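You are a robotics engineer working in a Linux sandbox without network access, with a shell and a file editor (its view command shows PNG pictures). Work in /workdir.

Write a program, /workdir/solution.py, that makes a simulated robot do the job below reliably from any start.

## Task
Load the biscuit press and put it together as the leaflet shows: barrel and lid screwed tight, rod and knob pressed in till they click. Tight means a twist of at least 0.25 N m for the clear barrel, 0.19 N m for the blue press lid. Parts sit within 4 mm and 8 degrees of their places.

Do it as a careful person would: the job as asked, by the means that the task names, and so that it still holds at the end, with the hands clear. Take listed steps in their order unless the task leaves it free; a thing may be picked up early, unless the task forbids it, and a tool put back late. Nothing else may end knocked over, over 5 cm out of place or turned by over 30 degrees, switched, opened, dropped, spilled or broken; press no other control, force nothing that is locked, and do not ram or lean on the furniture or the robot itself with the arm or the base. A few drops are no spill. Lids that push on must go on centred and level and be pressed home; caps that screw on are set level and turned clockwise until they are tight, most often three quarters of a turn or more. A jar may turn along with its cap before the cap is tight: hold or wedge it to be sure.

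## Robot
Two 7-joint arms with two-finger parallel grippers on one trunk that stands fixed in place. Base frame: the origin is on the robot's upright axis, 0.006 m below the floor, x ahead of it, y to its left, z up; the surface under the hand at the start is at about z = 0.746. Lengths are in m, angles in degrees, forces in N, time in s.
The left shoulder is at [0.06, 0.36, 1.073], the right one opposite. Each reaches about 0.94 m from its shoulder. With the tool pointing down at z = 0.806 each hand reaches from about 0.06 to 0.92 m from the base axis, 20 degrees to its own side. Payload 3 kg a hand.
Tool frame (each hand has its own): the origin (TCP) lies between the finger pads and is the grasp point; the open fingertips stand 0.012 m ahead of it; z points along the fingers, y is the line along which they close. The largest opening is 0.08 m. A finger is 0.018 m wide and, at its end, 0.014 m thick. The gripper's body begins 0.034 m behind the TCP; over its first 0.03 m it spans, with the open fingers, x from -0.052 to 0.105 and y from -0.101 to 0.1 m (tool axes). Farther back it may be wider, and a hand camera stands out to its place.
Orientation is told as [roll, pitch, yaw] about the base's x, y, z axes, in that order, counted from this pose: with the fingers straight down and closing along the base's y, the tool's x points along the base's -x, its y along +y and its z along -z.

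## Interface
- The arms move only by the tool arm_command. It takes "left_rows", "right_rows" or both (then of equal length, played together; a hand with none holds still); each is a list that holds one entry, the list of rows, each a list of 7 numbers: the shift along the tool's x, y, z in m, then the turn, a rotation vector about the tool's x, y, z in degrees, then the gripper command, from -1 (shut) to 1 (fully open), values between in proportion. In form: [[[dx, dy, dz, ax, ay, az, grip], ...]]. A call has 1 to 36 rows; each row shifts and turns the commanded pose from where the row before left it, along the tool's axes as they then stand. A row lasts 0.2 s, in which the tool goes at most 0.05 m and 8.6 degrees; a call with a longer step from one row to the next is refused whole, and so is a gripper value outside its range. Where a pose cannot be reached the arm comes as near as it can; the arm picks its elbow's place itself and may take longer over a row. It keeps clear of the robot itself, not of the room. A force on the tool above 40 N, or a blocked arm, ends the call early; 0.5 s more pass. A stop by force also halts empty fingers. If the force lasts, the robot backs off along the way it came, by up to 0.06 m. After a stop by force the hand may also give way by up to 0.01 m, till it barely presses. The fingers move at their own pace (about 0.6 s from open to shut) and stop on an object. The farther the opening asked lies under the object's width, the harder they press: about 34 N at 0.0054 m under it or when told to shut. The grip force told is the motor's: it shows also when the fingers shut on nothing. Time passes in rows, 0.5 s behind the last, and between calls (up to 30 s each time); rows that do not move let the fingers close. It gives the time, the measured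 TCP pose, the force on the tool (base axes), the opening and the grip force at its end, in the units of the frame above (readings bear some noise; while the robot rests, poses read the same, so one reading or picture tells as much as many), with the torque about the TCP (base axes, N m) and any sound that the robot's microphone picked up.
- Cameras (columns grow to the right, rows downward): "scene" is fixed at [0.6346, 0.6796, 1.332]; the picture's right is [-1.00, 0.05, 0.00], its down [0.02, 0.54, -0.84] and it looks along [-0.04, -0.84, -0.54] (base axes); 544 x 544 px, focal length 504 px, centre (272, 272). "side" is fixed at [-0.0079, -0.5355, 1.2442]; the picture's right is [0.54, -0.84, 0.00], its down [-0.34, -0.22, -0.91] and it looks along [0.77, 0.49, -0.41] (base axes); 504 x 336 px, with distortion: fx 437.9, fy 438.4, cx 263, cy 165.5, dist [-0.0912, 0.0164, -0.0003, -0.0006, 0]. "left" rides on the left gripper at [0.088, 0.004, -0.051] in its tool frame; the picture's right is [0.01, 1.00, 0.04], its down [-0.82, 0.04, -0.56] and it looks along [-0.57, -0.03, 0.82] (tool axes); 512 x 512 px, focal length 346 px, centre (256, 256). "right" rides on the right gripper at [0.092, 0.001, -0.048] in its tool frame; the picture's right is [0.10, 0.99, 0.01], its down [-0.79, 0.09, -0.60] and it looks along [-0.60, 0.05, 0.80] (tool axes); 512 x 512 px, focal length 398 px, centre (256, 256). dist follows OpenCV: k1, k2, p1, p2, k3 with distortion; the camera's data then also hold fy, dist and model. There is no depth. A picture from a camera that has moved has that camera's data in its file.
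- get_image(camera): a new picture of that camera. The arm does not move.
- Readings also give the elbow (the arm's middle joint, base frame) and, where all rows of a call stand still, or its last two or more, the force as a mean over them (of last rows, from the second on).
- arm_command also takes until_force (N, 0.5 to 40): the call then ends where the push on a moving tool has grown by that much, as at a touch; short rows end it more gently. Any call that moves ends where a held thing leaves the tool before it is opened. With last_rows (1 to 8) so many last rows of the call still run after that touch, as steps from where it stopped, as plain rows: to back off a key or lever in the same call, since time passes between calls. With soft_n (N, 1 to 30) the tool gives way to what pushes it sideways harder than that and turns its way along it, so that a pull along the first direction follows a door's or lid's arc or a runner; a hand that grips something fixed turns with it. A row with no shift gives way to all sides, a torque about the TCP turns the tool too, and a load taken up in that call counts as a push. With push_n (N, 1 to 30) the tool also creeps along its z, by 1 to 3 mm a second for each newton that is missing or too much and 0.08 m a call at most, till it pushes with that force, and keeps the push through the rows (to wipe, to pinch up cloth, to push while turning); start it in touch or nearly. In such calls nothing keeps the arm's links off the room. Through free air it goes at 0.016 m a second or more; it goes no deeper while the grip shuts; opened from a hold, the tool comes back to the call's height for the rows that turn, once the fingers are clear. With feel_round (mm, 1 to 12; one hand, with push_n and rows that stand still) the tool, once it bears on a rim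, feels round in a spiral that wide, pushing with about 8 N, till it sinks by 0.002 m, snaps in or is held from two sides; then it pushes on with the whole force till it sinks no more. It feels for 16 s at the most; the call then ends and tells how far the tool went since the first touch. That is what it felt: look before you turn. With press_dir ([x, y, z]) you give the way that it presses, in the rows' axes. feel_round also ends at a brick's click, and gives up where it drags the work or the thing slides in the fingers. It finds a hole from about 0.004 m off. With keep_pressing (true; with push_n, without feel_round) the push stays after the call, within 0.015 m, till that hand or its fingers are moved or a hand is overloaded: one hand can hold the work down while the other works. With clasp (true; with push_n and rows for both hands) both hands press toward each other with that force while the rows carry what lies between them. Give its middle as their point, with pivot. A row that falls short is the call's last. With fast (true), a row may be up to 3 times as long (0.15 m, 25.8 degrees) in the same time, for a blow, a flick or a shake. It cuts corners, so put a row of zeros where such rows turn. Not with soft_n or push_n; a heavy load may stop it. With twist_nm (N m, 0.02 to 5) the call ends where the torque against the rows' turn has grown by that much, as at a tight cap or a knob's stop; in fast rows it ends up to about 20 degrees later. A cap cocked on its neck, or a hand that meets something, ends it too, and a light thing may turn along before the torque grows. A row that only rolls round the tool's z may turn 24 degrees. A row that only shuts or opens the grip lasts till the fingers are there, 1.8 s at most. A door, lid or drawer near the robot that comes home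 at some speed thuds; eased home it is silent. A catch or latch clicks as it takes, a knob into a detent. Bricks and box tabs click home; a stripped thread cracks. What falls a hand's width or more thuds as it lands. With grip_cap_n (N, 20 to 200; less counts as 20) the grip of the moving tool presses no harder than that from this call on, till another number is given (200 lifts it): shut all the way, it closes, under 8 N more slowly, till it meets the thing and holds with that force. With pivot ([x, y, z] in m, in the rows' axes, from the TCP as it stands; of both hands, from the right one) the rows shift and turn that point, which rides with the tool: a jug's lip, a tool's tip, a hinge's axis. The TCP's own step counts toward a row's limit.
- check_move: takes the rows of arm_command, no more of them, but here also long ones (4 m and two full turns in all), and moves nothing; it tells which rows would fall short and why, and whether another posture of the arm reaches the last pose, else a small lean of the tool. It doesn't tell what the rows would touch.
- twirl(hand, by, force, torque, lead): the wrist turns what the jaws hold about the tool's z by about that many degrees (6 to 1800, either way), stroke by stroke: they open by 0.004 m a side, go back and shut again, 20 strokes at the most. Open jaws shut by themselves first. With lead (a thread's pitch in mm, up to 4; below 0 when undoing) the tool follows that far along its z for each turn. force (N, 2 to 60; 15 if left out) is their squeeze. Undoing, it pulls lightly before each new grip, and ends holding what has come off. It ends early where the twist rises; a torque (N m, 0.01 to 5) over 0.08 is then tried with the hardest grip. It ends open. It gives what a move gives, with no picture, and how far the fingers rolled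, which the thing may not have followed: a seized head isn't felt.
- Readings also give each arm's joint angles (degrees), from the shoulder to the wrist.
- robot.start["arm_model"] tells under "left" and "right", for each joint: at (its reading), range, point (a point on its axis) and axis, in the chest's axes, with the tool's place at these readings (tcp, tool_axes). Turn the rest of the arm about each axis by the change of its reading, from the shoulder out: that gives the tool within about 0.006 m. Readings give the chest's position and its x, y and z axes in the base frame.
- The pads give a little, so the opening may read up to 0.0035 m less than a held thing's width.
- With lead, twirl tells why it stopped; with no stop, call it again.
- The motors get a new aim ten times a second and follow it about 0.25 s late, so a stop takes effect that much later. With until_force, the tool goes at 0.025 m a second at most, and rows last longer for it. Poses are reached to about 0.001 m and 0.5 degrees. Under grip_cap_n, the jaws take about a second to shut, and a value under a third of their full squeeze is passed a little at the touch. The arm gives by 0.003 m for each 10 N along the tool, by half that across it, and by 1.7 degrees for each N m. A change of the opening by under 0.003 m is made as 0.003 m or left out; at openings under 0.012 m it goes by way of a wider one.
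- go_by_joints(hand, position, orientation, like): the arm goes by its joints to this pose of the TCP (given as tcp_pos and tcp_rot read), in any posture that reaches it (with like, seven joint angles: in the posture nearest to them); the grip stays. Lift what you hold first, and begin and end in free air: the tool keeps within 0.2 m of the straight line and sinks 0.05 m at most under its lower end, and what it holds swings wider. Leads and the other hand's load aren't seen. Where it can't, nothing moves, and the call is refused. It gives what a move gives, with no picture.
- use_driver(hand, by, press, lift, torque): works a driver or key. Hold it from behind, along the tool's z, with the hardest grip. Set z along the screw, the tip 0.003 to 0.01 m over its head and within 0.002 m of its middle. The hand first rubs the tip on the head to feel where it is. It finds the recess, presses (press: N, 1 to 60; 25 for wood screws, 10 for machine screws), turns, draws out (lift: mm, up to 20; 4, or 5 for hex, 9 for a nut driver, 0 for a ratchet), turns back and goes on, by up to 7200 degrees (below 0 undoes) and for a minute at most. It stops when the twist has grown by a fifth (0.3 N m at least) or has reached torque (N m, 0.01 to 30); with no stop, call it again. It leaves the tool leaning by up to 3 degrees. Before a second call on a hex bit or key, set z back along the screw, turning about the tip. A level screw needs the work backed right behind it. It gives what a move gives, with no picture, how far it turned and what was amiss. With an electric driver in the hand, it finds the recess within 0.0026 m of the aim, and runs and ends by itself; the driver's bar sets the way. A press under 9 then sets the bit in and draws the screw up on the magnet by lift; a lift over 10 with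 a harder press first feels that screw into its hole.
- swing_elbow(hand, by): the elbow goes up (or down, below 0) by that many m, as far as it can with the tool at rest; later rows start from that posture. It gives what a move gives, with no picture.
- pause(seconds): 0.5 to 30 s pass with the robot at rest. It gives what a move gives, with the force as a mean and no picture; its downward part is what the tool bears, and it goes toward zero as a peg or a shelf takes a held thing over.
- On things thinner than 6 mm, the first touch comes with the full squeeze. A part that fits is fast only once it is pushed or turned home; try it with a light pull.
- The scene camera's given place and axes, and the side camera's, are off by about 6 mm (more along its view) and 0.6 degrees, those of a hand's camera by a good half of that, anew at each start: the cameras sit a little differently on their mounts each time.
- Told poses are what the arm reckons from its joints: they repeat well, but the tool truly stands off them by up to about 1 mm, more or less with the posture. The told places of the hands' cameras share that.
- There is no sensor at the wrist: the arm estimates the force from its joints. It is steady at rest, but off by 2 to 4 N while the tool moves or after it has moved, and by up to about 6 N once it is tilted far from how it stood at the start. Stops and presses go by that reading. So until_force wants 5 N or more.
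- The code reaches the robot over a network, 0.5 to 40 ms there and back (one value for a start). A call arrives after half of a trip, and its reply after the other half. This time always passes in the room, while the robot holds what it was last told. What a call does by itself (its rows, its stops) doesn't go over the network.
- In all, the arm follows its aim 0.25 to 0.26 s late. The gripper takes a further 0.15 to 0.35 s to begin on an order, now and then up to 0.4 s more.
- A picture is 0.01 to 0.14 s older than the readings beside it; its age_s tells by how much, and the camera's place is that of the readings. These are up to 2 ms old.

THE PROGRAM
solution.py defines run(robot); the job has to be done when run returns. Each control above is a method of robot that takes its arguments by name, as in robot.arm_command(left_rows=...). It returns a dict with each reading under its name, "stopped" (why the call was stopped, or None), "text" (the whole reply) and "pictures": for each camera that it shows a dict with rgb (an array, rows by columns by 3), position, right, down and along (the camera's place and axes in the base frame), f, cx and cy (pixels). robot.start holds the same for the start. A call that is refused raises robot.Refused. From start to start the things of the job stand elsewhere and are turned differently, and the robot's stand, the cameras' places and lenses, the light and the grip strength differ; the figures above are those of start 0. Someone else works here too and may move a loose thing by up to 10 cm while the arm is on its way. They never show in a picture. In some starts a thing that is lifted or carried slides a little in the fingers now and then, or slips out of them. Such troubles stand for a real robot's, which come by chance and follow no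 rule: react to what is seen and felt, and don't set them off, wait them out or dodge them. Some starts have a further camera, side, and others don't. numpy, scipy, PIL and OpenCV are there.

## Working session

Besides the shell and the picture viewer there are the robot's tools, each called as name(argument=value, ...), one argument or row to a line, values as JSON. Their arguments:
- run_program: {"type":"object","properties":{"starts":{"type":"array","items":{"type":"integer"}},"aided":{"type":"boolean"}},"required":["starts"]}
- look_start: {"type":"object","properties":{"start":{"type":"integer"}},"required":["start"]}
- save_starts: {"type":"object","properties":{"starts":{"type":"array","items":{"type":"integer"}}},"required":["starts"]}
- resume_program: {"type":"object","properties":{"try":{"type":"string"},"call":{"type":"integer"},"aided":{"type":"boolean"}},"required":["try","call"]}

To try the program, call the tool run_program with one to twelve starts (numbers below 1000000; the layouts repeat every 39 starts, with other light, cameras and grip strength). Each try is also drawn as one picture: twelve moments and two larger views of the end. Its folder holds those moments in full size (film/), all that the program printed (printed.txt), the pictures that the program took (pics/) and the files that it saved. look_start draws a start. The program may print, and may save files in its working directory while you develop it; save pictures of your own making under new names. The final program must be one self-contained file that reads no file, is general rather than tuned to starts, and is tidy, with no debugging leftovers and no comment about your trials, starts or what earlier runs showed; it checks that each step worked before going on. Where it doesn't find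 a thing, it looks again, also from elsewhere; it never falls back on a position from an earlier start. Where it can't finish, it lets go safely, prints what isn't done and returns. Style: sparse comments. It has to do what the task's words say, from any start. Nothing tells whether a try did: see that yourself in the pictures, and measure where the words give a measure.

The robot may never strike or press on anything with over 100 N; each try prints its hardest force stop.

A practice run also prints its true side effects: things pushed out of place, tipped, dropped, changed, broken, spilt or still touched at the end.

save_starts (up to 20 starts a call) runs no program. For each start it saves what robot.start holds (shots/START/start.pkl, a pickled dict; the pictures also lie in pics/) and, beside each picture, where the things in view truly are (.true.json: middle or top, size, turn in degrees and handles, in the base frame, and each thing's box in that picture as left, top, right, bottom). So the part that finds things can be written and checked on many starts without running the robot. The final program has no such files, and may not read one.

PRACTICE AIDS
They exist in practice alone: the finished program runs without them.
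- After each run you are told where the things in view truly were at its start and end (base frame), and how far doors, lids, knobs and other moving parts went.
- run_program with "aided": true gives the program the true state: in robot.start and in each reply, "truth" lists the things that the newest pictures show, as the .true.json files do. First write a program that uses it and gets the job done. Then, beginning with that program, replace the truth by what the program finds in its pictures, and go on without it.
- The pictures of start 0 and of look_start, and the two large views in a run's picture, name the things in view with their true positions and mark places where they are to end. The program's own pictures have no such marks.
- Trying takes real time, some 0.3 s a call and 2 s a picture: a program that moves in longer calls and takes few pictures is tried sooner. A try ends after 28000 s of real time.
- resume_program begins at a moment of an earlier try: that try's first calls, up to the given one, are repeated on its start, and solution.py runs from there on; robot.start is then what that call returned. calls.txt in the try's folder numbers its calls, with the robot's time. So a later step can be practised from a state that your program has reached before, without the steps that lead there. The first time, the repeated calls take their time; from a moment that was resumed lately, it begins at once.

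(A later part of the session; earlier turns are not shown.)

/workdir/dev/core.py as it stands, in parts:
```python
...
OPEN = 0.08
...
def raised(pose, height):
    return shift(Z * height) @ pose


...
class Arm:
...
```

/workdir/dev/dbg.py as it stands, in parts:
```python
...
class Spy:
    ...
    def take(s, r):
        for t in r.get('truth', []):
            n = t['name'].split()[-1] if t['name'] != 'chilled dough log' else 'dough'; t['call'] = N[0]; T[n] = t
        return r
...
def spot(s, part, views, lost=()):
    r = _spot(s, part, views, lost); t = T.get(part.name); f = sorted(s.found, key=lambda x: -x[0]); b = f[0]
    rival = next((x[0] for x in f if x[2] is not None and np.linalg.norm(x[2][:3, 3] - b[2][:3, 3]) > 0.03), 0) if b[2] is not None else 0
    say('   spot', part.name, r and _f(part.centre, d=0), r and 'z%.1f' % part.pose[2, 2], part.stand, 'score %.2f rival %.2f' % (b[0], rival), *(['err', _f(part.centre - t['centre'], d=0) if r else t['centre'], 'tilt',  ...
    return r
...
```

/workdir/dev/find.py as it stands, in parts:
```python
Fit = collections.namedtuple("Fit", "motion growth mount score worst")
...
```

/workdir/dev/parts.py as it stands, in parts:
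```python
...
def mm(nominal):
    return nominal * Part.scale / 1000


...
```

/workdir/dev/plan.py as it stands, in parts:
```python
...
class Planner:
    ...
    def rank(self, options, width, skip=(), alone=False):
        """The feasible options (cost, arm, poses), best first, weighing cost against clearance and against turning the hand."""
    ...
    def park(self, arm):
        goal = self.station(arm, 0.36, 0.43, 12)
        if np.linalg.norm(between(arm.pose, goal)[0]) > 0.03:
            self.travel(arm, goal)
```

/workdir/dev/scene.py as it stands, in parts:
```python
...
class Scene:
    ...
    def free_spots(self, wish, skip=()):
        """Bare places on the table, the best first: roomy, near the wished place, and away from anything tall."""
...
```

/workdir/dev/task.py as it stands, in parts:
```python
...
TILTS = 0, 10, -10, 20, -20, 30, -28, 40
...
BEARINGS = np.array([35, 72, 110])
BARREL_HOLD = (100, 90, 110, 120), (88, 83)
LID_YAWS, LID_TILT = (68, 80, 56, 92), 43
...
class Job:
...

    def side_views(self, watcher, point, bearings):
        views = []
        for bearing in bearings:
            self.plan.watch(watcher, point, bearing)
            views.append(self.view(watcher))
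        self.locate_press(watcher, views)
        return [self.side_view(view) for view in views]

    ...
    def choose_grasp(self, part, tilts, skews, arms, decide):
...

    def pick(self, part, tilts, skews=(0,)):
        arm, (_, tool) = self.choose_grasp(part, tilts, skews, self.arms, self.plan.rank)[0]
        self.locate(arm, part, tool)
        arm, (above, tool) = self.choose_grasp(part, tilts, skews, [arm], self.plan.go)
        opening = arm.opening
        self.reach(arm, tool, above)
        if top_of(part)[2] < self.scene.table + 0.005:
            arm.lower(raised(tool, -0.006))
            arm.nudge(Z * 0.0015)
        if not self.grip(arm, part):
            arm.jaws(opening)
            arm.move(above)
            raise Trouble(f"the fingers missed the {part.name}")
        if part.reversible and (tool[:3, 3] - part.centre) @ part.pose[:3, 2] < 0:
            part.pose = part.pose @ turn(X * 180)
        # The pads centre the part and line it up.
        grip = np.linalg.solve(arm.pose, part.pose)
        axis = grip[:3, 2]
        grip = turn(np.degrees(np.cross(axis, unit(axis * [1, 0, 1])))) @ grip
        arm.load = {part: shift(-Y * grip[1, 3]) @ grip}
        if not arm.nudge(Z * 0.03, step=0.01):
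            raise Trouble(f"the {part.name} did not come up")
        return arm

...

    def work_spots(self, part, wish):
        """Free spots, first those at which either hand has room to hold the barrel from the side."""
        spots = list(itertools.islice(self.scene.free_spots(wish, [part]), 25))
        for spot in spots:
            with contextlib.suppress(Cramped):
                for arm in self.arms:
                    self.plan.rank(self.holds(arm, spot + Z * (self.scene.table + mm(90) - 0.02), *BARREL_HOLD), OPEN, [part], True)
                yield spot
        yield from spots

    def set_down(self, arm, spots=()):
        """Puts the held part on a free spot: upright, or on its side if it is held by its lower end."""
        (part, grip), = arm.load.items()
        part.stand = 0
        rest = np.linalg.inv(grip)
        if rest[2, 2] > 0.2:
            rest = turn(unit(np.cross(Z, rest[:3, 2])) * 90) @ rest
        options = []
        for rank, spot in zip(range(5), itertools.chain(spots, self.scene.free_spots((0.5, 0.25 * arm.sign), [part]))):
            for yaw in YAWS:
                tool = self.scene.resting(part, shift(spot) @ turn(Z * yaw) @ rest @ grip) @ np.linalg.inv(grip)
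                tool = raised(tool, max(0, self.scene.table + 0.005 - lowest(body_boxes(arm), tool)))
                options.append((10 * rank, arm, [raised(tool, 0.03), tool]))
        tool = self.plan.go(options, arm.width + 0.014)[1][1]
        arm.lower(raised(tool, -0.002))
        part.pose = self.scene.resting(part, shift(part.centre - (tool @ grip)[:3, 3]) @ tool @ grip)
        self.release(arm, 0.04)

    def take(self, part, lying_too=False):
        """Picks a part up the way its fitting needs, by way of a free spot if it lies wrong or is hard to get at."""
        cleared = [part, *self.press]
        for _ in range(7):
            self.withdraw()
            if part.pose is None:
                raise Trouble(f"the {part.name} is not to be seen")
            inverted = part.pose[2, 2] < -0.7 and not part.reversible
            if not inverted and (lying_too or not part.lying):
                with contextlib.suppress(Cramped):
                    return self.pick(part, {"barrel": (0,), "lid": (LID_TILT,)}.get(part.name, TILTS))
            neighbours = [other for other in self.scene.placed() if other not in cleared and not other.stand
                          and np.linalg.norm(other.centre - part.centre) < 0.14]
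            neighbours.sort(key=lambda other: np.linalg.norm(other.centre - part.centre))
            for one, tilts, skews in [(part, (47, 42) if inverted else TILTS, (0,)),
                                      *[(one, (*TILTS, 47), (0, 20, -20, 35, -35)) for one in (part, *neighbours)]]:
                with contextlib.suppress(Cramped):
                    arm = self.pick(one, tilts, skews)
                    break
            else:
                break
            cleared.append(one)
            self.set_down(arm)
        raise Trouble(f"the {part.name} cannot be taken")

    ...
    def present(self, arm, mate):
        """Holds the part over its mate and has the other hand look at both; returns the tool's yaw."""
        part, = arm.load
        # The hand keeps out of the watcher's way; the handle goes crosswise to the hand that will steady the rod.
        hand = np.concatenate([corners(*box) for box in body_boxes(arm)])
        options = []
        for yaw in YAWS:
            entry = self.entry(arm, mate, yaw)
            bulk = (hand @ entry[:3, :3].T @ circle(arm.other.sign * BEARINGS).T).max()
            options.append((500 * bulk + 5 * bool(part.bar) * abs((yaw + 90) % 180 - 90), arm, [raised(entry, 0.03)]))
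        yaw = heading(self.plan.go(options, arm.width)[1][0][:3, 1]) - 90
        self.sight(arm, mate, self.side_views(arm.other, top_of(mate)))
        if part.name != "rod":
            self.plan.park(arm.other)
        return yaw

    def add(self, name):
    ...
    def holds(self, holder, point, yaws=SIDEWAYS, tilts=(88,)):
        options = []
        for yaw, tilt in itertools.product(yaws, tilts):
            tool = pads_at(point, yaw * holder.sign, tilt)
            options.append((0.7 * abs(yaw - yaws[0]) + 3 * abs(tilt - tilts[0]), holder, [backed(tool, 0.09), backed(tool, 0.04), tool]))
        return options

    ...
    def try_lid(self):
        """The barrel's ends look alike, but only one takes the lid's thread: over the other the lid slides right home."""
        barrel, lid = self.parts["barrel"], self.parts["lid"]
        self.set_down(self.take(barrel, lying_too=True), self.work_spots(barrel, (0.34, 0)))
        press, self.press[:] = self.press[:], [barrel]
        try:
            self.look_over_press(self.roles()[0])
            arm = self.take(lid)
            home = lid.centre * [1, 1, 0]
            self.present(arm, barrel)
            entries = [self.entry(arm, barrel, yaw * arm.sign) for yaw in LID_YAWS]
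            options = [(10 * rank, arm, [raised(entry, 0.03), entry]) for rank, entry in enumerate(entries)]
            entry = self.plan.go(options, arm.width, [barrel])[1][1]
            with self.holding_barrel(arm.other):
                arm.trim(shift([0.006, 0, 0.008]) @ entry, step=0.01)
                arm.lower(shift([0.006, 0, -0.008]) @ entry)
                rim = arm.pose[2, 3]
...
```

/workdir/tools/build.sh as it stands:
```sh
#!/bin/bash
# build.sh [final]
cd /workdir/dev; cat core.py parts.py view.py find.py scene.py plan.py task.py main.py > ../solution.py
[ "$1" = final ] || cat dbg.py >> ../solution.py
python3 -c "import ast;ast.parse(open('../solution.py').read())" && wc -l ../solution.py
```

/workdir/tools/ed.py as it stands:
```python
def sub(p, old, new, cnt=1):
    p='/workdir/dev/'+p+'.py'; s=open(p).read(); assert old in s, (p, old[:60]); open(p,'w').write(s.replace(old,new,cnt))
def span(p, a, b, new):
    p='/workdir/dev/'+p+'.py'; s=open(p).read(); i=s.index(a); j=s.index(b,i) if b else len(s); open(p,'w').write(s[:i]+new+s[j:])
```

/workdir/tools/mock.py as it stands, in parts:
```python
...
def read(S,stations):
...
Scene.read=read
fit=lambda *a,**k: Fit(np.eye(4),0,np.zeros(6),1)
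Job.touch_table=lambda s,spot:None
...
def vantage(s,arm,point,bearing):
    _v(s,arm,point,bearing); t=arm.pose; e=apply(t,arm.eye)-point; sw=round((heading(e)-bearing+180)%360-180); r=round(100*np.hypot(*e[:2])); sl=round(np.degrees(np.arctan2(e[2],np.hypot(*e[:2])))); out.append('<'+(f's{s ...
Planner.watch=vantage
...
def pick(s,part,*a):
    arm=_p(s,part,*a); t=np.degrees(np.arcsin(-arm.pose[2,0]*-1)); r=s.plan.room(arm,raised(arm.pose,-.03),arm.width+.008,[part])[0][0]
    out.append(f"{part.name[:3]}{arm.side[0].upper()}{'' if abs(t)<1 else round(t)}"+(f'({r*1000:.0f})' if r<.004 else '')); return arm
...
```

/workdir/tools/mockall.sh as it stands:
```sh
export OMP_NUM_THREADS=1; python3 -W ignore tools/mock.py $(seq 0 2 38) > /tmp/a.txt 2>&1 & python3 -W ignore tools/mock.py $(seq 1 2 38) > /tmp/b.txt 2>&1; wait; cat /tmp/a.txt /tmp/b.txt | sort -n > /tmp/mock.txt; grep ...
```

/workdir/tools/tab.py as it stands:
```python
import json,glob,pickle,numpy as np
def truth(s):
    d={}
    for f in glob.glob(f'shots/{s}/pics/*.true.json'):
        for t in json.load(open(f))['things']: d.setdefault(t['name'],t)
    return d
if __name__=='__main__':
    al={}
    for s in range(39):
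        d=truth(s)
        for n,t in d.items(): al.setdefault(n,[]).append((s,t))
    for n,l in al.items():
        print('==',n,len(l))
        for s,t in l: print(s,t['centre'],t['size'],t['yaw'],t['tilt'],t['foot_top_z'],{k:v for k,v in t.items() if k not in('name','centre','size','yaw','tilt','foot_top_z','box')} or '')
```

```bash
cd /workdir && cat tools/ed.py; cat > /tmp/e.py <<'EOF'
exec(open('tools/ed.py').read())
sub('task', '''    def side_views(self, watcher, point, bearings):
        views = []
        for bearing in bearings:
''', '''    def side_views(self, watcher, point):
        views = []
        for bearing in watcher.sign * BEARINGS:
''')
sub('../tools/mock', "fit=lambda *a,**k: Fit(np.eye(4),0,np.zeros(6),1)", """fit=lambda *a,**k: Fit(np.eye(4),0,np.zeros(6),1,1)
settle=lambda part,views,poses,*a,**k: poses[0]
_l=Arm.lower
def lower(a,goal):
    who=traceback.extract_stack()[-2]
    if who.name=='try_lid': goal=raised(goal,.008 if '0.006' in who.line else .005 if st%4<2 else .011)
    return _l(a,goal)
Arm.lower=lower""")
sub('../tools/mock', "(f'e{sl}' if sl>12 else '')", "(f'e{sl}' if sl!=26 else '')")
EOF
python3 /tmp/e.py && tools/build.sh ; OMP_NUM_THREADS=1 python3 -W ignore tools/mock.py 0 1 2>&1 | tail -12 | cut -c1-900
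```

```text
def sub(p, old, new, cnt=1):
    p='/workdir/dev/'+p+'.py'; s=open(p).read(); assert old in s, (p, old[:60]); open(p,'w').write(s.replace(old,new,cnt))
def span(p, a, b, new):
    p='/workdir/dev/'+p+'.py'; s=open(p).read(); i=s.index(a); j=s.index(b,i) if b else len(s); open(p,'w').write(s[:i]+new+s[j:])
1746 ../solution.py
    0 left [ 817  136  804    0  -25 -104] [520 140 809   0  65 -90] .........................................xx
    0 left [784  21 795   0  10 180] [615   9 800   0  10 150] .........................................xxxx
0 [0.5 0. ] fooR-20 disL <> <> <> barL-25 lidR lidR43 <> <> <s-24> barL47 barL45 barL <> <> <> <> <> <> screw25 screw10 douL <> <> <> <> <> <> pisR <> <> <> <> <> <> rodL <> <> <> <> <> <> lidR43 <> <> <> <> <> <> screw9 colR <> <> <> <> <> <> hanR <> <r27> <r27> <> <r27> <r27> knoL10 <r27> <> <r27> <r27> <> <r27> | 956s 568c 145p cpu19
    1 right [619 -85 804   0  45  -2] [522 -91 809   0 -45 150] ..............................................xx
    1 left [819  43 808   0 -10   0] [600  52 813   0 -10 -75] .........................................xx
    1 right [ 718 -143  798    0    0    0] [572 -21 803   0   0  75] ........................................xxx
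    1 right [ 496 -248  793    0    0   60] [486 -64 798   0   0   0] ............................xxxxx
1 [0.48 0.06] fooR-10(4) disL <> <> <> barR45(4) lidR43(3) <> <> <> barR47(4) barR45 barR(4) <> <> <> <> <> <> screw25 screw14 douL-10(4) <> <> <> <> <> <> pisL-10(3) <> <> <> <> <> <> rodL <> <> <> <> <> <> lidR43(4) <> <> <> <> <> <> screw10 colR(4) <> <> <> <> <> <> hanR-20(4) hanR <> <r27> <r27> <> <r27> <r27> knoR <> <> <> <> <> <> | 963s 565c 145p cpu24
```

```bash
cd /workdir && sed -i "s/grep -E 'FAIL|^ |screw-|Error'/grep -E 'FAIL|screw-|Error'/" tools/mockall.sh && time timeout 570 bash tools/mockall.sh; grep -c '|' /tmp/mock.txt
```

```text
13 [ 0.43 -0.13] fooL disL FAIL[lay in the star disc: there is no free way for the hand @['present', 'park', 'travel']] | 167s 126c 55p cpu5
18 [0.46 0.25] fooL(4) FAIL[stand the foot: there is no room for the hand @['calibrate', 'circle_round', 'go']] | 119s 98c 44p cpu3
29 [ 0.54 -0.01] fooL(4) disL barL-15 lidR43 FAIL[set in the barrel: there is no room for the hand @['__enter__', 'steadied', 'go']] | 254s 173c 65p cpu10
39
real	7m54.901s
user	15m22.918s
sys	0m3.420s
```

```bash
cd /workdir && grep -E '^[0-9]' /tmp/mock.txt | sed 's/<[^>]*>//g; s/  */ /g' | cut -c1-200; diff <(sed -n '/def stand_foot/,/def free_hands/p' dev_bak6/task.py) <(sed -n '/def stand_foot/,/def free_hands/p' dev/task.py)
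```

```text
0 [0.5 0. ] fooR-20 disL barL-25 lidR lidR43 barL47 barL45 barL screw25 screw10 douL pisR rodL lidR43 screw9 colR hanR knoL10 | 956s 568c 145p cpu20
1 [0.48 0.06] fooR-10(4) disL barR45(4) lidR43(3) barR47(4) barR45 barR(4) screw25 screw14 douL-10(4) pisL-10(3) rodL lidR43(4) screw10 colR(4) hanR-20(4) hanR knoR | 963s 565c 145p cpu24
2 [0.44 0.03] fooR(3) disL barL44(3) lidL43(4) barR screw25 screw7 douR(4) pisR(4) rodL lidL43(4) screw7 colR(3) hanR30(3) knoR | 892s 529c 139p cpu25
3 [ 0.46 -0.03] fooR disL barL-15(4) lidR-20(2) lidR43 barL screw25 screw7 douL pisR(4) rodL lidR43(4) screw9 colR(4) hanL-10(4) knoR | 905s 538c 141p cpu25
4 [0.52 0.03] fooR disL barL-25 lidR43 barR47 barR barR screw25 screw8 douR pisR-10 rodL lidR43(4) screw9 colR(4) hanR(4) knoR-20 | 921s 550c 143p cpu25
5 [0.5 0. ] fooL(3) disL barR45(4) lidR(4) lidR43 barR47 barR45 barR screw25 screw8 douL(4) pisR(4) rodL lidR43(4) screw7 colR(4) hanR(4) knoR | 932s 565c 145p cpu22
6 [ 0.47 -0.03] fooL-10(4) disL barL45 lidL43 barL screw25 screw2 douL pisL rodL lidL43(4) screw8 colR hanL knoL(4) | 880s 527c 139p cpu21
7 [0.5 0.01] fooR disL barR-25 lidR(4) lidR43 barR screw25 screw8 douL pisR(4) rodR lidR43 screw9 colR(4) hanR(4) knoR | 893s 542c 141p cpu24
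8 [0.39 0.01] fooR(4) disL barL45 lidR43 barR47 barR45 barR screw25 screw12 douL pisL rodL lidR43(4) screw10 colR hanL(4) knoL(4) | 932s 551c 143p cpu31
9 [ 0.48 -0.08] fooL(4) disL barR-15 lidR43 barL47 barL43 barL screw25 screw9 douL pisR rodL lidR43 screw9 colR-10 hanR knoL-10 | 933s 551c 143p cpu24
10 [0.5 0. ] fooR disL barL-15 lidR43(3) barL screw25 screw10 douL-10 pisR rodR lidR43 screw8 colR hanR knoL-20 | 868s 528c 139p cpu19
11 [ 0.43 -0.02] fooL disL barL45 lidL43 barL screw25 screw9 douL pisR(4) rodL lidL43(4) screw7 colL hanL knoR | 893s 527c 139p cpu28
12 [0.5 0. ] fooR disR barR45 lidR43 barR47 barR barR screw25 screw9 douR pisR rodR lidR43 screw7 colR-10 hanR knoR | 930s 554c 143p cpu20
13 [ 0.43 -0.13] fooL disL FAIL[lay in the star disc: there is no free way for the hand @['present', 'park', 'travel']] | 167s 126c 55p cpu5
14 [ 0.47 -0.01] fooR(4) disL barR lidR43 barR screw25 screw11 douL pisR rodL lidR43 screw8 colL40 hanR hanR knoR(4) | 901s 538c 141p cpu26
15 [0.5 0. ] fooR(4) disR barR-30(4) lidR43 barR(4) screw25 screw10 douR(4) pisR rodR lidR43(4) screw10 colR-10(4) hanR(4) knoR | 876s 529c 139p cpu30
16 [ 0.46 -0.02] fooL disL barL-25 lidR43 barL47 barL45 barL screw25 screw9 douL pisR rodL lidR43 screw8 colL hanR knoL-10 | 928s 551c 143p cpu22
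17 [0.45 0.02] fooR40(4) disL barL-14(4) lidR43 barR47 barR45 barR screw25 screw13 douL(4) pisR rodR lidR43(4) screw10 colR(4) hanR(4) knoR | 936s 553c 143p cpu29
18 [0.46 0.25] fooL(4) FAIL[stand the foot: there is no room for the hand @['calibrate', 'circle_round', 'go']] | 119s 98c 44p cpu3
19 [ 0.47 -0.02] fooR disL barL-25 lidR lidR43 barL screw25 screw11 douL pisL rodL lidR43(4) screw9 colL hanL knoL | 895s 541c 141p cpu23
20 [ 0.4 -0.01] fooR disL barL-15(3) lidR43(4) barL47 barL barL screw25 screw10 douR pisR(4) rodL lidR43 screw9 colL-20(4) hanR(4) knoR(3) | 934s 550c 143p cpu32
21 [ 0.45 -0.01] fooR-10 disR barR-15 lidR43(4) barR47 barR barR screw25 screw11 douR(4) pisR(4) rodR lidR43 screw7 colR hanR knoR | 924s 553c 143p cpu30
22 [0.5 0. ] fooR(4) disL barL-15 lidR43 barL screw25 screw12 douL-20 pisL rodL lidR43 screw8 colR hanR knoL-20(4) | 880s 527c 139p cpu30
23 [ 0.46 -0.02] fooL disL barL45 lidL43 barL screw25 screw8 douL pisL(4) rodL lidL43(4) screw7 colR hanL knoL | 890s 526c 139p cpu30
24 [ 0.5 -0.01] fooR(4) disL barL45 lidL43 barL47 barL barL screw25 screw10 douR pisR rodL lidL43 screw10 colL hanL knoR-20 | 926s 552c 143p cpu25
25 [0.5 0. ] fooL(3) disL barL(4) lidL43 barL47 barL44 barL screw25 screw5 douL pisL(4) rodL lidL43 screw7 colL(4) hanL(4) knoL(3) | 925s 553c 143p cpu24
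26 [ 0.41 -0.02] fooL disL barL-25 lidR43 barL screw25 screw8 douL pisR(4) rodL lidR43 screw6 colR hanR knoL | 877s 525c 139p cpu26
27 [0.5 0. ] fooL disL barR45 lidR43 barR screw25 screw8 douL pisR rodL lidR43(4) screw7 colL-10 hanR-20 knoR | 868s 526c 139p cpu30
28 [0.5 0. ] fooL(3) disL barR-25(4) lidR43 barR47 barR45 barR screw25 screw9 douL-10 pisR(4) rodL lidR43 screw7 colL(4) hanR(4) knoR(3) | 911s 550c 143p cpu28
29 [ 0.54 -0.01] fooL(4) disL barL-15 lidR43 FAIL[set in the barrel: there is no room for the hand @['__enter__', 'steadied', 'go']] | 254s 173c 65p cpu10
30 [0.5 0. ] fooR disL barR lidR43 barR screw25 screw6 douL pisR(4) rodL lidR43 screw7 colR(4) hanR-10 knoR | 884s 528c 139p cpu22
31 [ 0.58 -0.12] fooL disL barL-15(4) lidL43(4) barR screw25 screw11 douL(4) pisL(4) rodL lidL43 screw8 colL hanL knoL | 891s 529c 139p cpu22
32 [0.5 0. ] fooR(4) disL barL43 lidR43 barL47 barL45 barL(4) screw25 screw10 douL pisR(4) rodL lidR43 screw10 colR hanR(3) knoR-10(4) | 925s 553c 143p cpu28
33 [0.47 0.03] fooR disL barR-15 lidR43 barR47 barR barR screw25 screw11 douL pisR rodR lidR43 screw10 colR-20 hanR knoR(4) | 921s 551c 143p cpu23
34 [0.5 0. ] fooR disL barR-25 lidR lidR43 barR screw25 screw7 douL pisR(4) rodR lidR43 screw7 colR hanR30 knoR-10 | 900s 540c 141p cpu24
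35 [ 0.49 -0.01] fooL disL barR45 lidR lidR43 barR screw25 screw11 douL pisR rodL lidR43 screw8 colR hanL knoL-20 | 898s 540c 141p cpu21
36 [ 0.46 -0.06] fooL disL barL lidR lidR43 barL47 barL(0) barL screw25 screw3 douL pisR rodL lidR43 screw7 colL hanL knoL20 | 959s 566c 145p cpu23
37 [0.49 0.01] fooR disR barR(4) lidR43(4) barR47 barR barR screw25 screw9 douR pisR(4) rodR lidR43 screw8 colR hanR knoR | 943s 556c 143p cpu33
38 [0.5 0. ] fooL disL barL45(4) lidL43 barL screw25 screw7 douL pisL(4) rodL lidL43 screw7 colR hanL-10 knoR | 870s 524c 139p cpu23
5c5
<         self.set_down(arm, (0.5, 0))
---
>         self.set_down(arm, self.work_spots(foot, (0.5, 0)))
8a9,13
> 
>     def add_barrel(self):
>         if self.parts["barrel"].reversible:
>             self.try_lid()
>         self.add("barrel")
```

```bash
cd /workdir && ls shots/18/pics shots/29/pics; python3 -c "
from PIL import Image
a=Image.new('RGB',(1088,544))
import glob
for i,s in enumerate((18,29)): a.paste(Image.open(glob.glob(f'shots/{s}/pics/*scene.png')[0]),(544*i,0))
a.save('/tmp/v.png')"
```

```text
shots/18/pics:
000_left.json
000_left.png
000_left.true.json
000_right.json
000_right.png
000_right.true.json
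000_scene.json
000_scene.png
000_scene.true.json
000_side.json
000_side.png
000_side.true.json

shots/29/pics:
000_left.json
000_left.png
000_left.true.json
000_right.json
000_right.png
000_right.true.json
000_scene.json
000_scene.png
000_scene.true.json
000_side.json
000_side.png
000_side.true.json
```

View /tmp/v.png

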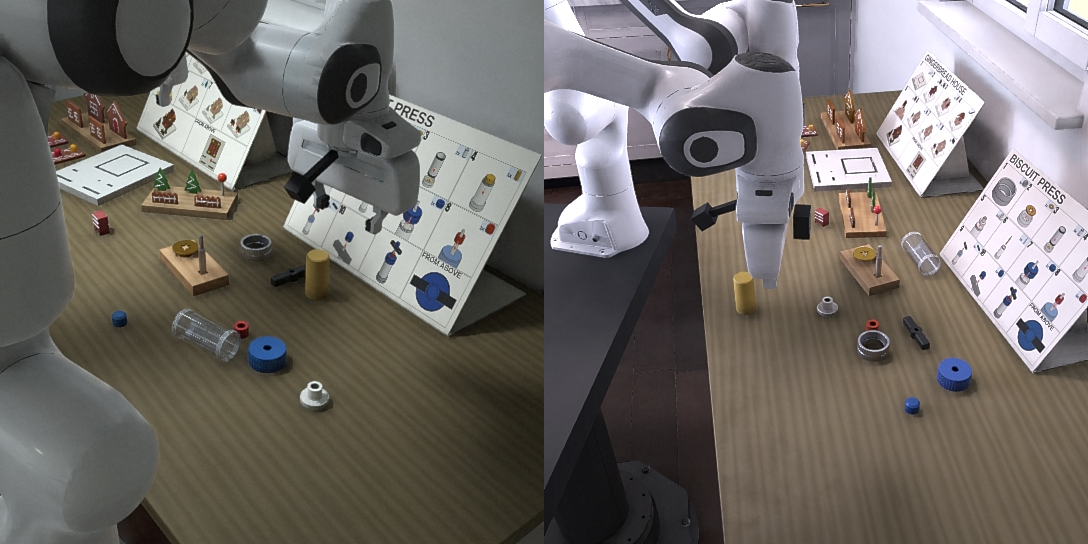

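```bash
cd /workdir && cat > /tmp/e.py <<'EOF'
exec(open('tools/ed.py').read())
span('task', '    def work_spots(', '    def set_down(', '''    def holders(self, spot, gone):
        """The arms that have room to hold the barrel from the side at that spot, once those parts are gone."""
        point = [*spot[:2], self.scene.table + mm(90) - 0.02]
        for arm in self.arms:
            with contextlib.suppress(Cramped):
                yield self.plan.rank(self.holds(arm, point, *BARREL_HOLD), OPEN, gone, alone=True)[0][0]

    def work_spots(self, part, wish, gone=()):
        spots = itertools.islice(self.scene.free_spots(wish, [part]), 10)
        return sorted(spots, key=lambda spot: -len(list(self.holders(spot, [part, *gone]))))

''')
sub('task', 'options.append((10 * rank, arm, [raised(tool, 0.03), tool]))', 'options.append((25 * rank, arm, [raised(tool, 0.03), tool]))')
sub('task', '''    def pick(self, part, tilts, skews=(0,)):
        arm, (_, tool) = self.choose_grasp(part, tilts, skews, self.arms, self.plan.rank)[0]''', '''    def pick(self, part, tilts, skews, arms):
        arm, (_, tool) = self.choose_grasp(part, tilts, skews, arms, self.plan.rank)[0]''')
sub('task', 'def take(self, part, lying_too=False):', 'def take(self, part, lying_too=False, arms=()):')
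sub('task', '''                    return self.pick(part, {"barrel": (0,), "lid": (LID_TILT,)}.get(part.name, TILTS))''', '''                    tilts = {"barrel": (0,), "lid": (LID_TILT,)}.get(part.name, TILTS)
                    return self.pick(part, tilts, (0,), arms or self.arms)''')
sub('task', 'arm = self.pick(one, tilts, skews)', 'arm = self.pick(one, tilts, skews, self.arms)')
sub('task', 'arm = self.take(lid)\n', 'arm = self.take(lid, arms=[holder.other for holder in self.holders(barrel.centre, [barrel, lid])])\n')
sub('task', 'self.work_spots(foot, (0.5, 0))', 'self.work_spots(foot, (0.5, 0), self.parts.values())')
sub('task', '''        if part.name != "rod":
            self.plan.park(arm.other)
        return yaw''', '''        if part.name != "rod":
            with contextlib.suppress(Cramped):
                self.plan.park(arm.other)
        return yaw''')
EOF
python3 /tmp/e.py && tools/build.sh ; export OMP_NUM_THREADS=1; (python3 -W ignore tools/mock.py 13 18 > /tmp/a.txt 2>&1 & python3 -W ignore tools/mock.py 29 31 > /tmp/b.txt 2>&1; wait); cat /tmp/a.txt /tmp/b.txt | grep -v '^   ' | sed 's/<>//g; s/  */ /g' | cut -c1-300
```

```text
1749 ../solution.py
13 [0.5 0. ] fooL disL barL45 lidR43 barR47 barR45 barR(4) screw25 screw11 douL pisL rodL lidR43 screw9 colL hanR <r27> <r27> <r27> <r27> knoL | 916s 552c 143p cpu34
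18 [ 0.6 -0.02] fooL(4) disL <s-24> barR45 lidR43(3) barR <e33> screw25 screw9 douR(3) pisR(3) rodL lidR43 screw6 colR-10(4) hanR-10(4) <r27> <r27> knoL(3) | 877s 526c 139p cpu26
29 [0.5 0. ] fooL(4) disL barL-15 lidL43 <s24> barR47 barR45 barR screw25 screw11 douL pisL rodL lidR43 screw9 colL hanL <r27> <r27> <r27> <r27> knoR | 932s 551c 143p cpu30
31 [0.5 0. ] fooL disL barL-15(4) lidR43(4) barR screw25 screw11 douL(4) pisL(4) rodL lidR43 screw8 colL hanR <r27> <r27> <r27> <r27> knoL | 870s 527c 139p cpu23
```

run_program(
  starts=[138,139,142,143],
  aided=true,
)

```text
start 138: the program ran to its end; ended at 1974 s after 1877 calls; force stops 0; side effects: none; picture: runs/042_start138/film.png
truly, at the start (base frame, m): press foot middle [0.816, -0.078, 0.746], turned 21.0 degrees; star disc middle [0.583, -0.031, 0.765], turned -74.0 degrees; chilled dough log middle [0.749, -0.008, 0.772], turned -40.0 degrees; white piston middle [0.69, -0.486, 0.747], turned -96.0 degrees; red dosing collar middle [0.62, -0.334, 0.743], turned 111.0 degrees; black cross handle middle [0.483, -0.388, 0.742], turned -98.0 degrees; clear barrel middle [0.693, -0.22, 0.757], turned 16.0 degrees; piston rod middle [0.556, -0.098, 0.782], turned -169.0 degrees; blue press lid middle [0.528, -0.452, 0.746], turned -6.0 degrees; blue end knob middle [0.587, -0.255, 0.743], turned -39.0 degrees; parts holder middle [0.569, -0.062, 0.749], turned -110.0 degrees; biscuit fence middle [0.778, 0.086, 0.757], turned -83.0 degrees; biscuit fence middle [0.767, 0.179, 0.757], turned -83.0 degrees; biscuit chimney middle [0.704, 0.298, 0.752], turned -106.0 degrees; red lollipop middle [0.836, 0.074, 0.771], turned -83.0 degrees; biscuit rack middle [0.801, 0.136,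 0.742], turned -83.0 degrees
truly, at the end (base frame, m): press foot middle [0.47, 0.031, 0.746], turned 53.0 degrees; star disc middle [0.468, 0.029, 0.754], turned -12.0 degrees; chilled dough log middle [0.749, -0.008, 0.772], turned -40.0 degrees; white piston middle [0.69, -0.486, 0.747], turned -96.0 degrees; red dosing collar middle [0.62, -0.334, 0.743], turned 111.0 degrees; black cross handle middle [0.483, -0.388, 0.742], turned -98.0 degrees; clear barrel middle [0.542, -0.323, 0.782], turned 91.0 degrees; piston rod middle [0.556, -0.098, 0.782], turned -169.0 degrees; blue press lid middle [0.466, -0.24, 0.746], turned 156.0 degrees; blue end knob middle [0.587, -0.255, 0.743], turned -39.0 degrees
Could not set in the barrel: the lid slipped out of the fingers
Could not set in the barrel: the lid slipped out of the fingers
Could not set in the barrel: the barrel does not go in
Could not set in the barrel: the barrel does not go in
Not done: set in the barrel, screw the barrel tight, load the dough, put in the piston, set in the rod, click the rod home, set on the lid, screw the lid tight, slip on the collar, slip on the handle, set on the knob, click the knob home

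start 139: the program ran to its end; ended at 634 s after 579 calls; force stops 0; side effects: pr barrel on the floor; picture: runs/042_start139/film.png
truly, at the start (base frame, m): press foot middle [0.838, -0.244, 0.76], turned 78.0 degrees; star disc middle [0.645, 0.269, 0.78], turned -74.0 degrees; chilled dough log middle [0.9, 0.205, 0.787], turned -77.0 degrees; white piston middle [0.754, 0.16, 0.762], turned -67.0 degrees; red dosing collar middle [0.706, -0.089, 0.757], turned 146.0 degrees; black cross handle middle [0.604, -0.078, 0.756], turned 156.0 degrees; clear barrel middle [0.684, 0.08, 0.772], turned -163.0 degrees; piston rod middle [0.676, 0.209, 0.797], turned -38.0 degrees; blue press lid middle [0.799, -0.056, 0.761], turned 177.0 degrees; blue end knob middle [0.839, 0.067, 0.757], turned 141.0 degrees; parts holder middle [0.655, 0.242, 0.763], turned -58.0 degrees; red lollipop middle [0.807, 0.423, 0.786], turned -74.0 degrees; biscuit fence middle [0.746, 0.427, 0.772], turned -74.0 degrees; biscuit chimney middle [0.664, 0.462, 0.768], turned -118.0 degrees; biscuit tree middle [0.788, 0.49, 0.787], turned -74.0 degrees
truly, at the end (base frame, m): press foot middle [0.495, 0.0, 0.76], turned 78.0 degrees; star disc middle [0.496, 0.0, 0.761], turned -119.0 degrees; chilled dough log middle [0.9, 0.205, 0.787], turned -77.0 degrees; white piston middle [0.754, 0.16, 0.762], turned -67.0 degrees; red dosing collar middle [0.706, -0.089, 0.757], turned 146.0 degrees; black cross handle middle [0.604, -0.078, 0.756], turned 156.0 degrees; clear barrel middle [0.329, 0.133, 0.032], turned 102.0 degrees; piston rod middle [0.676, 0.209, 0.797], turned -38.0 degrees; blue press lid middle [0.799, -0.056, 0.761], turned 177.0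 degrees; blue end knob middle [0.839, 0.067, 0.757], turned 141.0 degrees; biscuit chimney middle [0.664, 0.462, 0.768], turned -118.0 degrees; parts holder middle [0.655, 0.242, 0.763], turned -58.0 degrees; biscuit fence middle [0.721, 0.519, 0.772], turned -74.0 degrees; biscuit fence middle [0.746, 0.427, 0.772], turned -74.0 degrees
Could not set in the barrel: the press is not where it was
Could not set in the barrel: the fingers missed the barrel
Could not set in the barrel: the fingers missed the barrel
Could not set in the barrel: the barrel is not where it was seen
Not done: set in the barrel, screw the barrel tight, load the dough, put in the piston, set in the rod, click the rod home, set on the lid, screw the lid tight, slip on the collar, slip on the handle, set on the knob, click the knob home

start 142: the program ran to its end; ended at 2496 s after 2114 calls; force stops 0; side effects: none; picture: runs/042_start142/film.png
truly, at the start (base frame, m): press foot middle [0.583, 0.235, 0.754], turned -145.0 degrees; star disc middle [0.546, 0.405, 0.773], turned 99.0 degrees; chilled dough log middle [0.74, 0.384, 0.78], turned -9.0 degrees; white piston middle [0.487, 0.217, 0.756], turned -160.0 degrees; red dosing collar middle [0.711, 0.326, 0.751], turned 127.0 degrees; black cross handle middle [0.725, 0.049, 0.75], turned -153.0 degrees; clear barrel middle [0.778, 0.234, 0.765], turned -137.0 degrees; piston rod middle [0.558, 0.339, 0.789], turned -156.0 degrees; blue press lid middle [0.774, 0.135, 0.755], turned -159.0 degrees; blue end knob middle [0.633, 0.119, 0.751], turned 68.0 degrees; red lollipop middle [0.583, 0.531, 0.78], turned -113.0 degrees; biscuit fence middle [0.539, 0.57, 0.766], turned -113.0 degrees; parts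 holder middle [0.55, 0.375, 0.757], turned -79.0 degrees; biscuit tree middle [0.609, 0.593, 0.781], turned -113.0 degrees; biscuit rack middle [0.582, 0.602, 0.751], turned -113.0 degrees; biscuit fence middle [0.574, 0.656, 0.766], turned -113.0 degrees
truly, at the end (base frame, m): press foot middle [0.524, 0.047, 0.754], turned -163.0 degrees; star disc middle [0.524, 0.047, 0.755], turned -54.0 degrees; chilled dough log middle [0.528, 0.048, 0.794], turned -86.0 degrees; white piston middle [0.523, 0.047, 0.844], turned 79.0 degrees; red dosing collar middle [0.471, 0.259, 0.751], turned -90.0 degrees; black cross handle middle [0.725, 0.049, 0.75], turned -153.0 degrees; clear barrel middle [0.524, 0.047, 0.803], turned -103.0 degrees; piston rod middle [0.523, 0.047, 0.885], turned 84.0 degrees; blue press lid middle [0.524, 0.047, 0.852], turned -138.0 degrees; blue end knob middle [0.633, 0.119, 0.751], turned 68.0 degrees; red lollipop middle [0.583, 0.531, 0.78], turned -113.0 degrees; parts holder middle [0.55, 0.375, 0.757], turned -79.0 degrees; biscuit fence middle [0.539, 0.57, 0.766], turned -113.0 degrees; biscuit tree middle [0.609, 0.593, 0.781], turned -113.0 degrees; biscuit rack middle [0.582, 0.602, 0.751], turned -113.0 degrees; biscuit chimney middle [0.466, 0.688, 0.76], turned -25.0 degrees
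Could not set in the barrel: the barrel does not go in
Could not set in the barrel: the barrel is not where it was seen
Could not load the dough: the fingers missed the dough
Could not slip on the collar: the right arm stopped on its way
Could not slip on the collar: the press is not where it was
Could not slip on the collar: the collar is not where it was seen
Could not slip on the collar: the collar is not where it was seen
Not done: slip on the collar, slip on the handle, set on the knob, click the knob home

start 143: the program ran to its end; ended at 3382 s after 3076 calls; force stops 0; side effects: none; picture: runs/042_start143/film.png
truly, at the start (base frame, m): press foot middle [0.681, 0.048, 0.746], turned 25.0 degrees; star disc middle [0.571, 0.071, 0.764], turned -129.0 degrees; chilled dough log middle [0.557, 0.29, 0.771], turned -86.0 degrees; white piston middle [0.535, -0.177, 0.747], turned -54.0 degrees; red dosing collar middle [0.772, -0.028, 0.743], turned -59.0 degrees; black cross handle middle [0.721, -0.096, 0.742], turned 162.0 degrees; clear barrel middle [0.813, 0.095, 0.757], turned 22.0 degrees; piston rod middle [0.541, 0.01, 0.781], turned -3.0 degrees; blue press lid middle [0.654, -0.304, 0.746], turned -55.0 degrees; blue end knob middle [0.691, 0.204, 0.743], turned 36.0 degrees; parts holder middle [0.559, 0.043, 0.749], turned -118.0 degrees; biscuit chimney middle [0.654, 0.398, 0.753], turned -49.0 degrees; biscuit fence middle [0.771, 0.281, 0.759], turned -88.0 degrees; red lollipop middle [0.831, 0.262, 0.774], turned -88.0 degrees; biscuit fence middle [0.768, 0.38, 0.759], turned -88.0 degrees; biscuit rack middle [0.799, 0.331, 0.743], turned -88.0 degrees
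truly, at the end (base frame, m): press foot middle [0.415, 0.002, 0.746], turned -64.0 degrees; star disc middle [0.415, 0.002, 0.747], turned 21.0 degrees; chilled dough log middle [0.414, 0.002, 0.785], turned -162.0 degrees; white piston middle [0.415, 0.002, 0.836], turned 18.0 degrees; red dosing collar middle [0.415, 0.002, 0.865], turned -84.0 degrees; black cross handle middle [0.415, 0.002, 0.903], turned 177.0 degrees; clear barrel middle [0.415, 0.002, 0.795], turned 120.0 degrees; piston rod middle [0.415, 0.002, 0.877], turned -53.0 degrees; blue press lid middle [0.415, 0.002, 0.844], turned -99.0 degrees; blue end knob middle [0.415, 0.002, 0.92], turned -23.0 degrees; biscuit chimney middle [0.654, 0.398, 0.753], turned -49.0 degrees
Could not set in the barrel: the barrel does not go in
Could not set on the lid: the lid slipped out of the fingers
Could not set on the lid: the lid is not where it was seen
Could not slip on the collar: the collar is not where it was seen
Could not click the knob home: the knob did not click
Could not click the knob home: the knob did not click
```

```bash
cd /workdir; for s in 138; do echo == $s; grep -vE '^  \.|^   side' runs/042_start$s/trace.txt | cut -c1-210 | head -120; done
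```

```text
== 138
STEP 0 look over the table
 > survey 0
   spot lid [528 -450 743] z1.0 0 score 0.69 rival 0.28 err [-1 2 -3] tilt 0
   spot dough [753 -2 767] z1.0 0 score 0.65 rival 0.25 err [4 6 -5] tilt 0
   spot disc [588 -28 761] z1.0 31 score 0.72 rival 0.33 err [5 3 -4] tilt 0
   spot piston [690 -485 745] z1.0 0 score 0.66 rival 0.28 err [0 1 -2] tilt 0
   spot knob [588 -252 741] z1.0 0 score 0.65 rival 0.24 err [1 3 -2] tilt 0
   spot collar [620 -332 740] z1.0 0 score 0.67 rival 0.23 err [0 2 -3] tilt 0
   spot foot [820 -75 744] z1.0 0 score 0.68 rival 0.38 err [4 3 -2] tilt 0
   spot handle [483 -385 739] z1.0 0 score 0.45 rival 0.35 err [-0 3 -3] tilt 0
   spot rod [555 -93 780] z1.0 4 score 0.22 rival 0.20 err [-1 5 -2] tilt 0
   spot barrel [693 -218 754] z0.0 0 score 0.41 rival 0.30 err [-0 2 -3] tilt 90
STEP 109 stand the foot
 > pick 115 foot   
  fit locate foot [118, 121] moved [-0.4 -4.0 -0.2] rot 0.0 err [-0.9 -0.2 0.2] tilt 0 grow -0.6% score 0.77 0.77
 > set_down 125 right 
  fit calibrate foot [143, 146, 149] moved [0.2 -0.0 0.0] rot 0.0 err [-0.6 0.6 0.3] tilt 0 grow -0.8% mount [1.8 -1.4 -3.7] [-0.07 0.36 0.04] score 0.80 0.79
  fit calibrate foot [162, 165, 168] moved [0.7 0.4 0.0] rot 0.0 err [0.1 1.0 0.3] tilt 0 grow -0.7% mount [2.2 -5.4 0.5] [0.16 0.41 0.12] score 0.79 0.78
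STEP 168 lay in the star disc
 > pick 169 disc   
  fit locate disc [172, 175] moved [-1.7 -4.4 0.3] rot 0.0 err [0.1 -0.2 0.8] tilt 0 grow -0.9% score 0.86 0.89
  fit fit_press foot [183, 186, 189] moved [-0.7 0.2 0.0] rot 0.0 err [-0.7 1.2 0.3] tilt 0  score 0.64 0.65
  fit refined foot [183, 186, 189] moved [-0.0 -0.0 -0.0] rot 0.0 err [-0.7 1.2 0.3] tilt 0  score 0.64 0.65
  fit sight disc [183, 186, 189] moved [0.1 0.5 0.1] rot -2.4 err [-6.4 -3.0 4.5] tilt 0  score 0.53 0.48
 > sink 192 right 
  fit refined disc [200] moved [0.5 -0.5 -0.1] rot 0.0 err [-0.7 2.7 -7.6] tilt 29  score 0.56 0.61
STEP 200 set in the barrel
 > try_lid 200
 > pick 201 barrel   
  fit locate barrel [204, 207] moved [-1.8 -1.4 0.2] rot -0.0 err [-0.4 0.5 0.4] tilt 90 grow -1.2% score 0.47 0.47
 > set_down 211 right 
  fit fit_press barrel [221, 224] moved [-0.2 -0.3 0.0] rot 0.0 err [0.1 0.3 0.1](old) tilt 180  score 0.65 0.67
 > pick 225 lid   
  fit locate lid [228, 231] moved [-0.4 -1.0 0.0] rot 0.0 err [-0.5 0.5 0.8](old) tilt 0 grow -0.8% score 0.84 0.86
 < try_lid 236 TROUBLE the lid slipped out of the fingers
FAILED 236 set in the barrel Trouble('the lid slipped out of the fingers') ['add_barrel', 'try_lid', 'present', 'go', 'travel', 'travel', 'follow']
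 > survey 237
   presence foot 0.73/1 barrel 0.55/0 dough 0.66/6 piston 0.68/1 rod 0.30/4 lid 0.00/228 collar 0.70/3 handle 0.50/2 knob 0.68/1
   spot lid [473 -252 747] z1.0 0 score 0.67 rival 0.08 err [-55 200 1] tilt 0
STEP 345 set in the barrel
 > try_lid 345
 > pick 345 barrel   
  fit locate barrel [348, 351] moved [0.1 -0.1 0.3] rot 0.0 err [0.2 0.3 0.4](old) tilt 180 grow 0.1% score 0.63 0.64
 > set_down 355 right 
  fit fit_press barrel [365, 368] moved [-0.3 -0.1 0.0] rot 0.0 err [-0.7 -0.2 0.1](old) tilt 180  score 0.64 0.67
 > pick 369 lid   
  fit locate lid [372, 375] moved [2.3 0.0 0.3] rot 0.0 err [-0.7 0.5 0.9](old) tilt 0 grow -1.3% score 0.78 0.81
  fit fit_press barrel [384, 387, 390] moved [0.6 0.1 0.0] rot 0.0 err [-0.1 -0.1 0.1](old) tilt 180  score 0.65 0.65
  fit refined barrel [384, 387, 390] moved [0.0 0.0 0.0] rot 0.0 err [-0.0 -0.0 0.1](old) tilt 180  score 0.65 0.65
  fit sight lid [384, 387, 390] moved [1.4 0.5 0.4] rot 0.6 err [200.6 -71.1 16.0](old) tilt 0  score 0.78 0.77
 > set_down 411 right 
 < set_down 412 TROUBLE the lid slipped out of the fingers
 < try_lid 412 TROUBLE the lid slipped out of the fingers
FAILED 412 set in the barrel Trouble('the lid slipped out of the fingers') ['add_barrel', 'try_lid', 'set_down', 'go', 'travel', 'follow']
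 > survey 414
   presence foot 0.71/1 barrel 0.52/1 dough 0.66/6 piston 0.68/1 rod 0.32/4 lid 0.18/207 collar 0.70/3 handle 0.49/2 knob 0.67/1
STEP 524 set in the barrel
 > pick 524 barrel   
  fit locate barrel [527, 530] moved [-0.6 1.3 0.4] rot 0.0 err [-0.6 1.3 -0.5](old) tilt 179 grow -0.0% score 0.66 0.67
 > set_down 534 right
 > pick 539 barrel   
  fit locate barrel [542, 545] moved [8.5 6.9 -1.0] rot -0.8 err [4.3 0.2 -0.1] tilt 90 grow 1.7% score 0.37 0.29
 > set_down 549 right
 > pick 554 barrel   
  fit locate barrel [557, 560] moved [2.0 -11.0 -0.4] rot 0.0 err [0.3 -1.0 -0.3] tilt 0 grow 0.4% score 0.58 0.56
  fit fit_press foot [568, 571, 574] moved [0.7 -0.5 0.0] rot 0.0 err [-0.0 0.7 0.3] tilt 0  score 0.61 0.60
  fit refined foot [568, 571, 574] moved [-0.0 -0.1 -0.0] rot 0.0 err [-0.0 0.7 0.3] tilt 0  score 0.61 0.60
  fit sight barrel [568, 571, 574] moved [0.2 -0.2 -1.0] rot -0.6 err [0.1 0.0 -0.3] tilt 0  score 0.55 0.57
 > sink 577 right 
 < sink 1005 TROUBLE the barrel does not go in
FAILED 1005 set in the barrel Trouble('the barrel does not go in') ['add_barrel', 'add', 'sink']
 > set_down 1005 right
 > survey 1012
   presence foot 0.71/8 barrel 0.43/10 dough 0.67/6 piston 0.64/1 rod 0.36/4 lid 0.27/15 collar 0.69/3 handle 0.52/2 knob 0.69/1
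STEP 1120 set in the barrel
 > pick 1120 barrel   
  fit locate barrel [1123, 1126] moved [-3.9 -9.1 0.2] rot 0.0 err [-0.4 -0.0 0.3] tilt 0 grow 0.2% score 0.62 0.64
  fit fit_press foot [1134, 1137, 1140] moved [6.3 -3.8 0.0] rot 0.0 err [-0.7 0.8 0.3] tilt 0  score 0.60 0.61
  fit refined foot [1134, 1137, 1140] moved [-0.0 -0.1 -0.1] rot 0.0 err [-0.8 0.7 0.2] tilt 0  score 0.64 0.65
  fit sight barrel [1134, 1137, 1140] moved [0.1 -0.0 -0.5] rot -1.3 err [-0.1 0.5 -1.1] tilt 0  score 0.54 0.53
 > sink 1143 right 
 < sink 1869 TROUBLE the barrel does not go in
FAILED 1869 set in the barrel Trouble('the barrel does not go in') ['add_barrel', 'add', 'sink']
 > set_down 1869 right
END t 1974 k 0.9553 table 0.7343 cpu 140
SEAT foot [0 0 -0] disc [-2 -2 7]26
```

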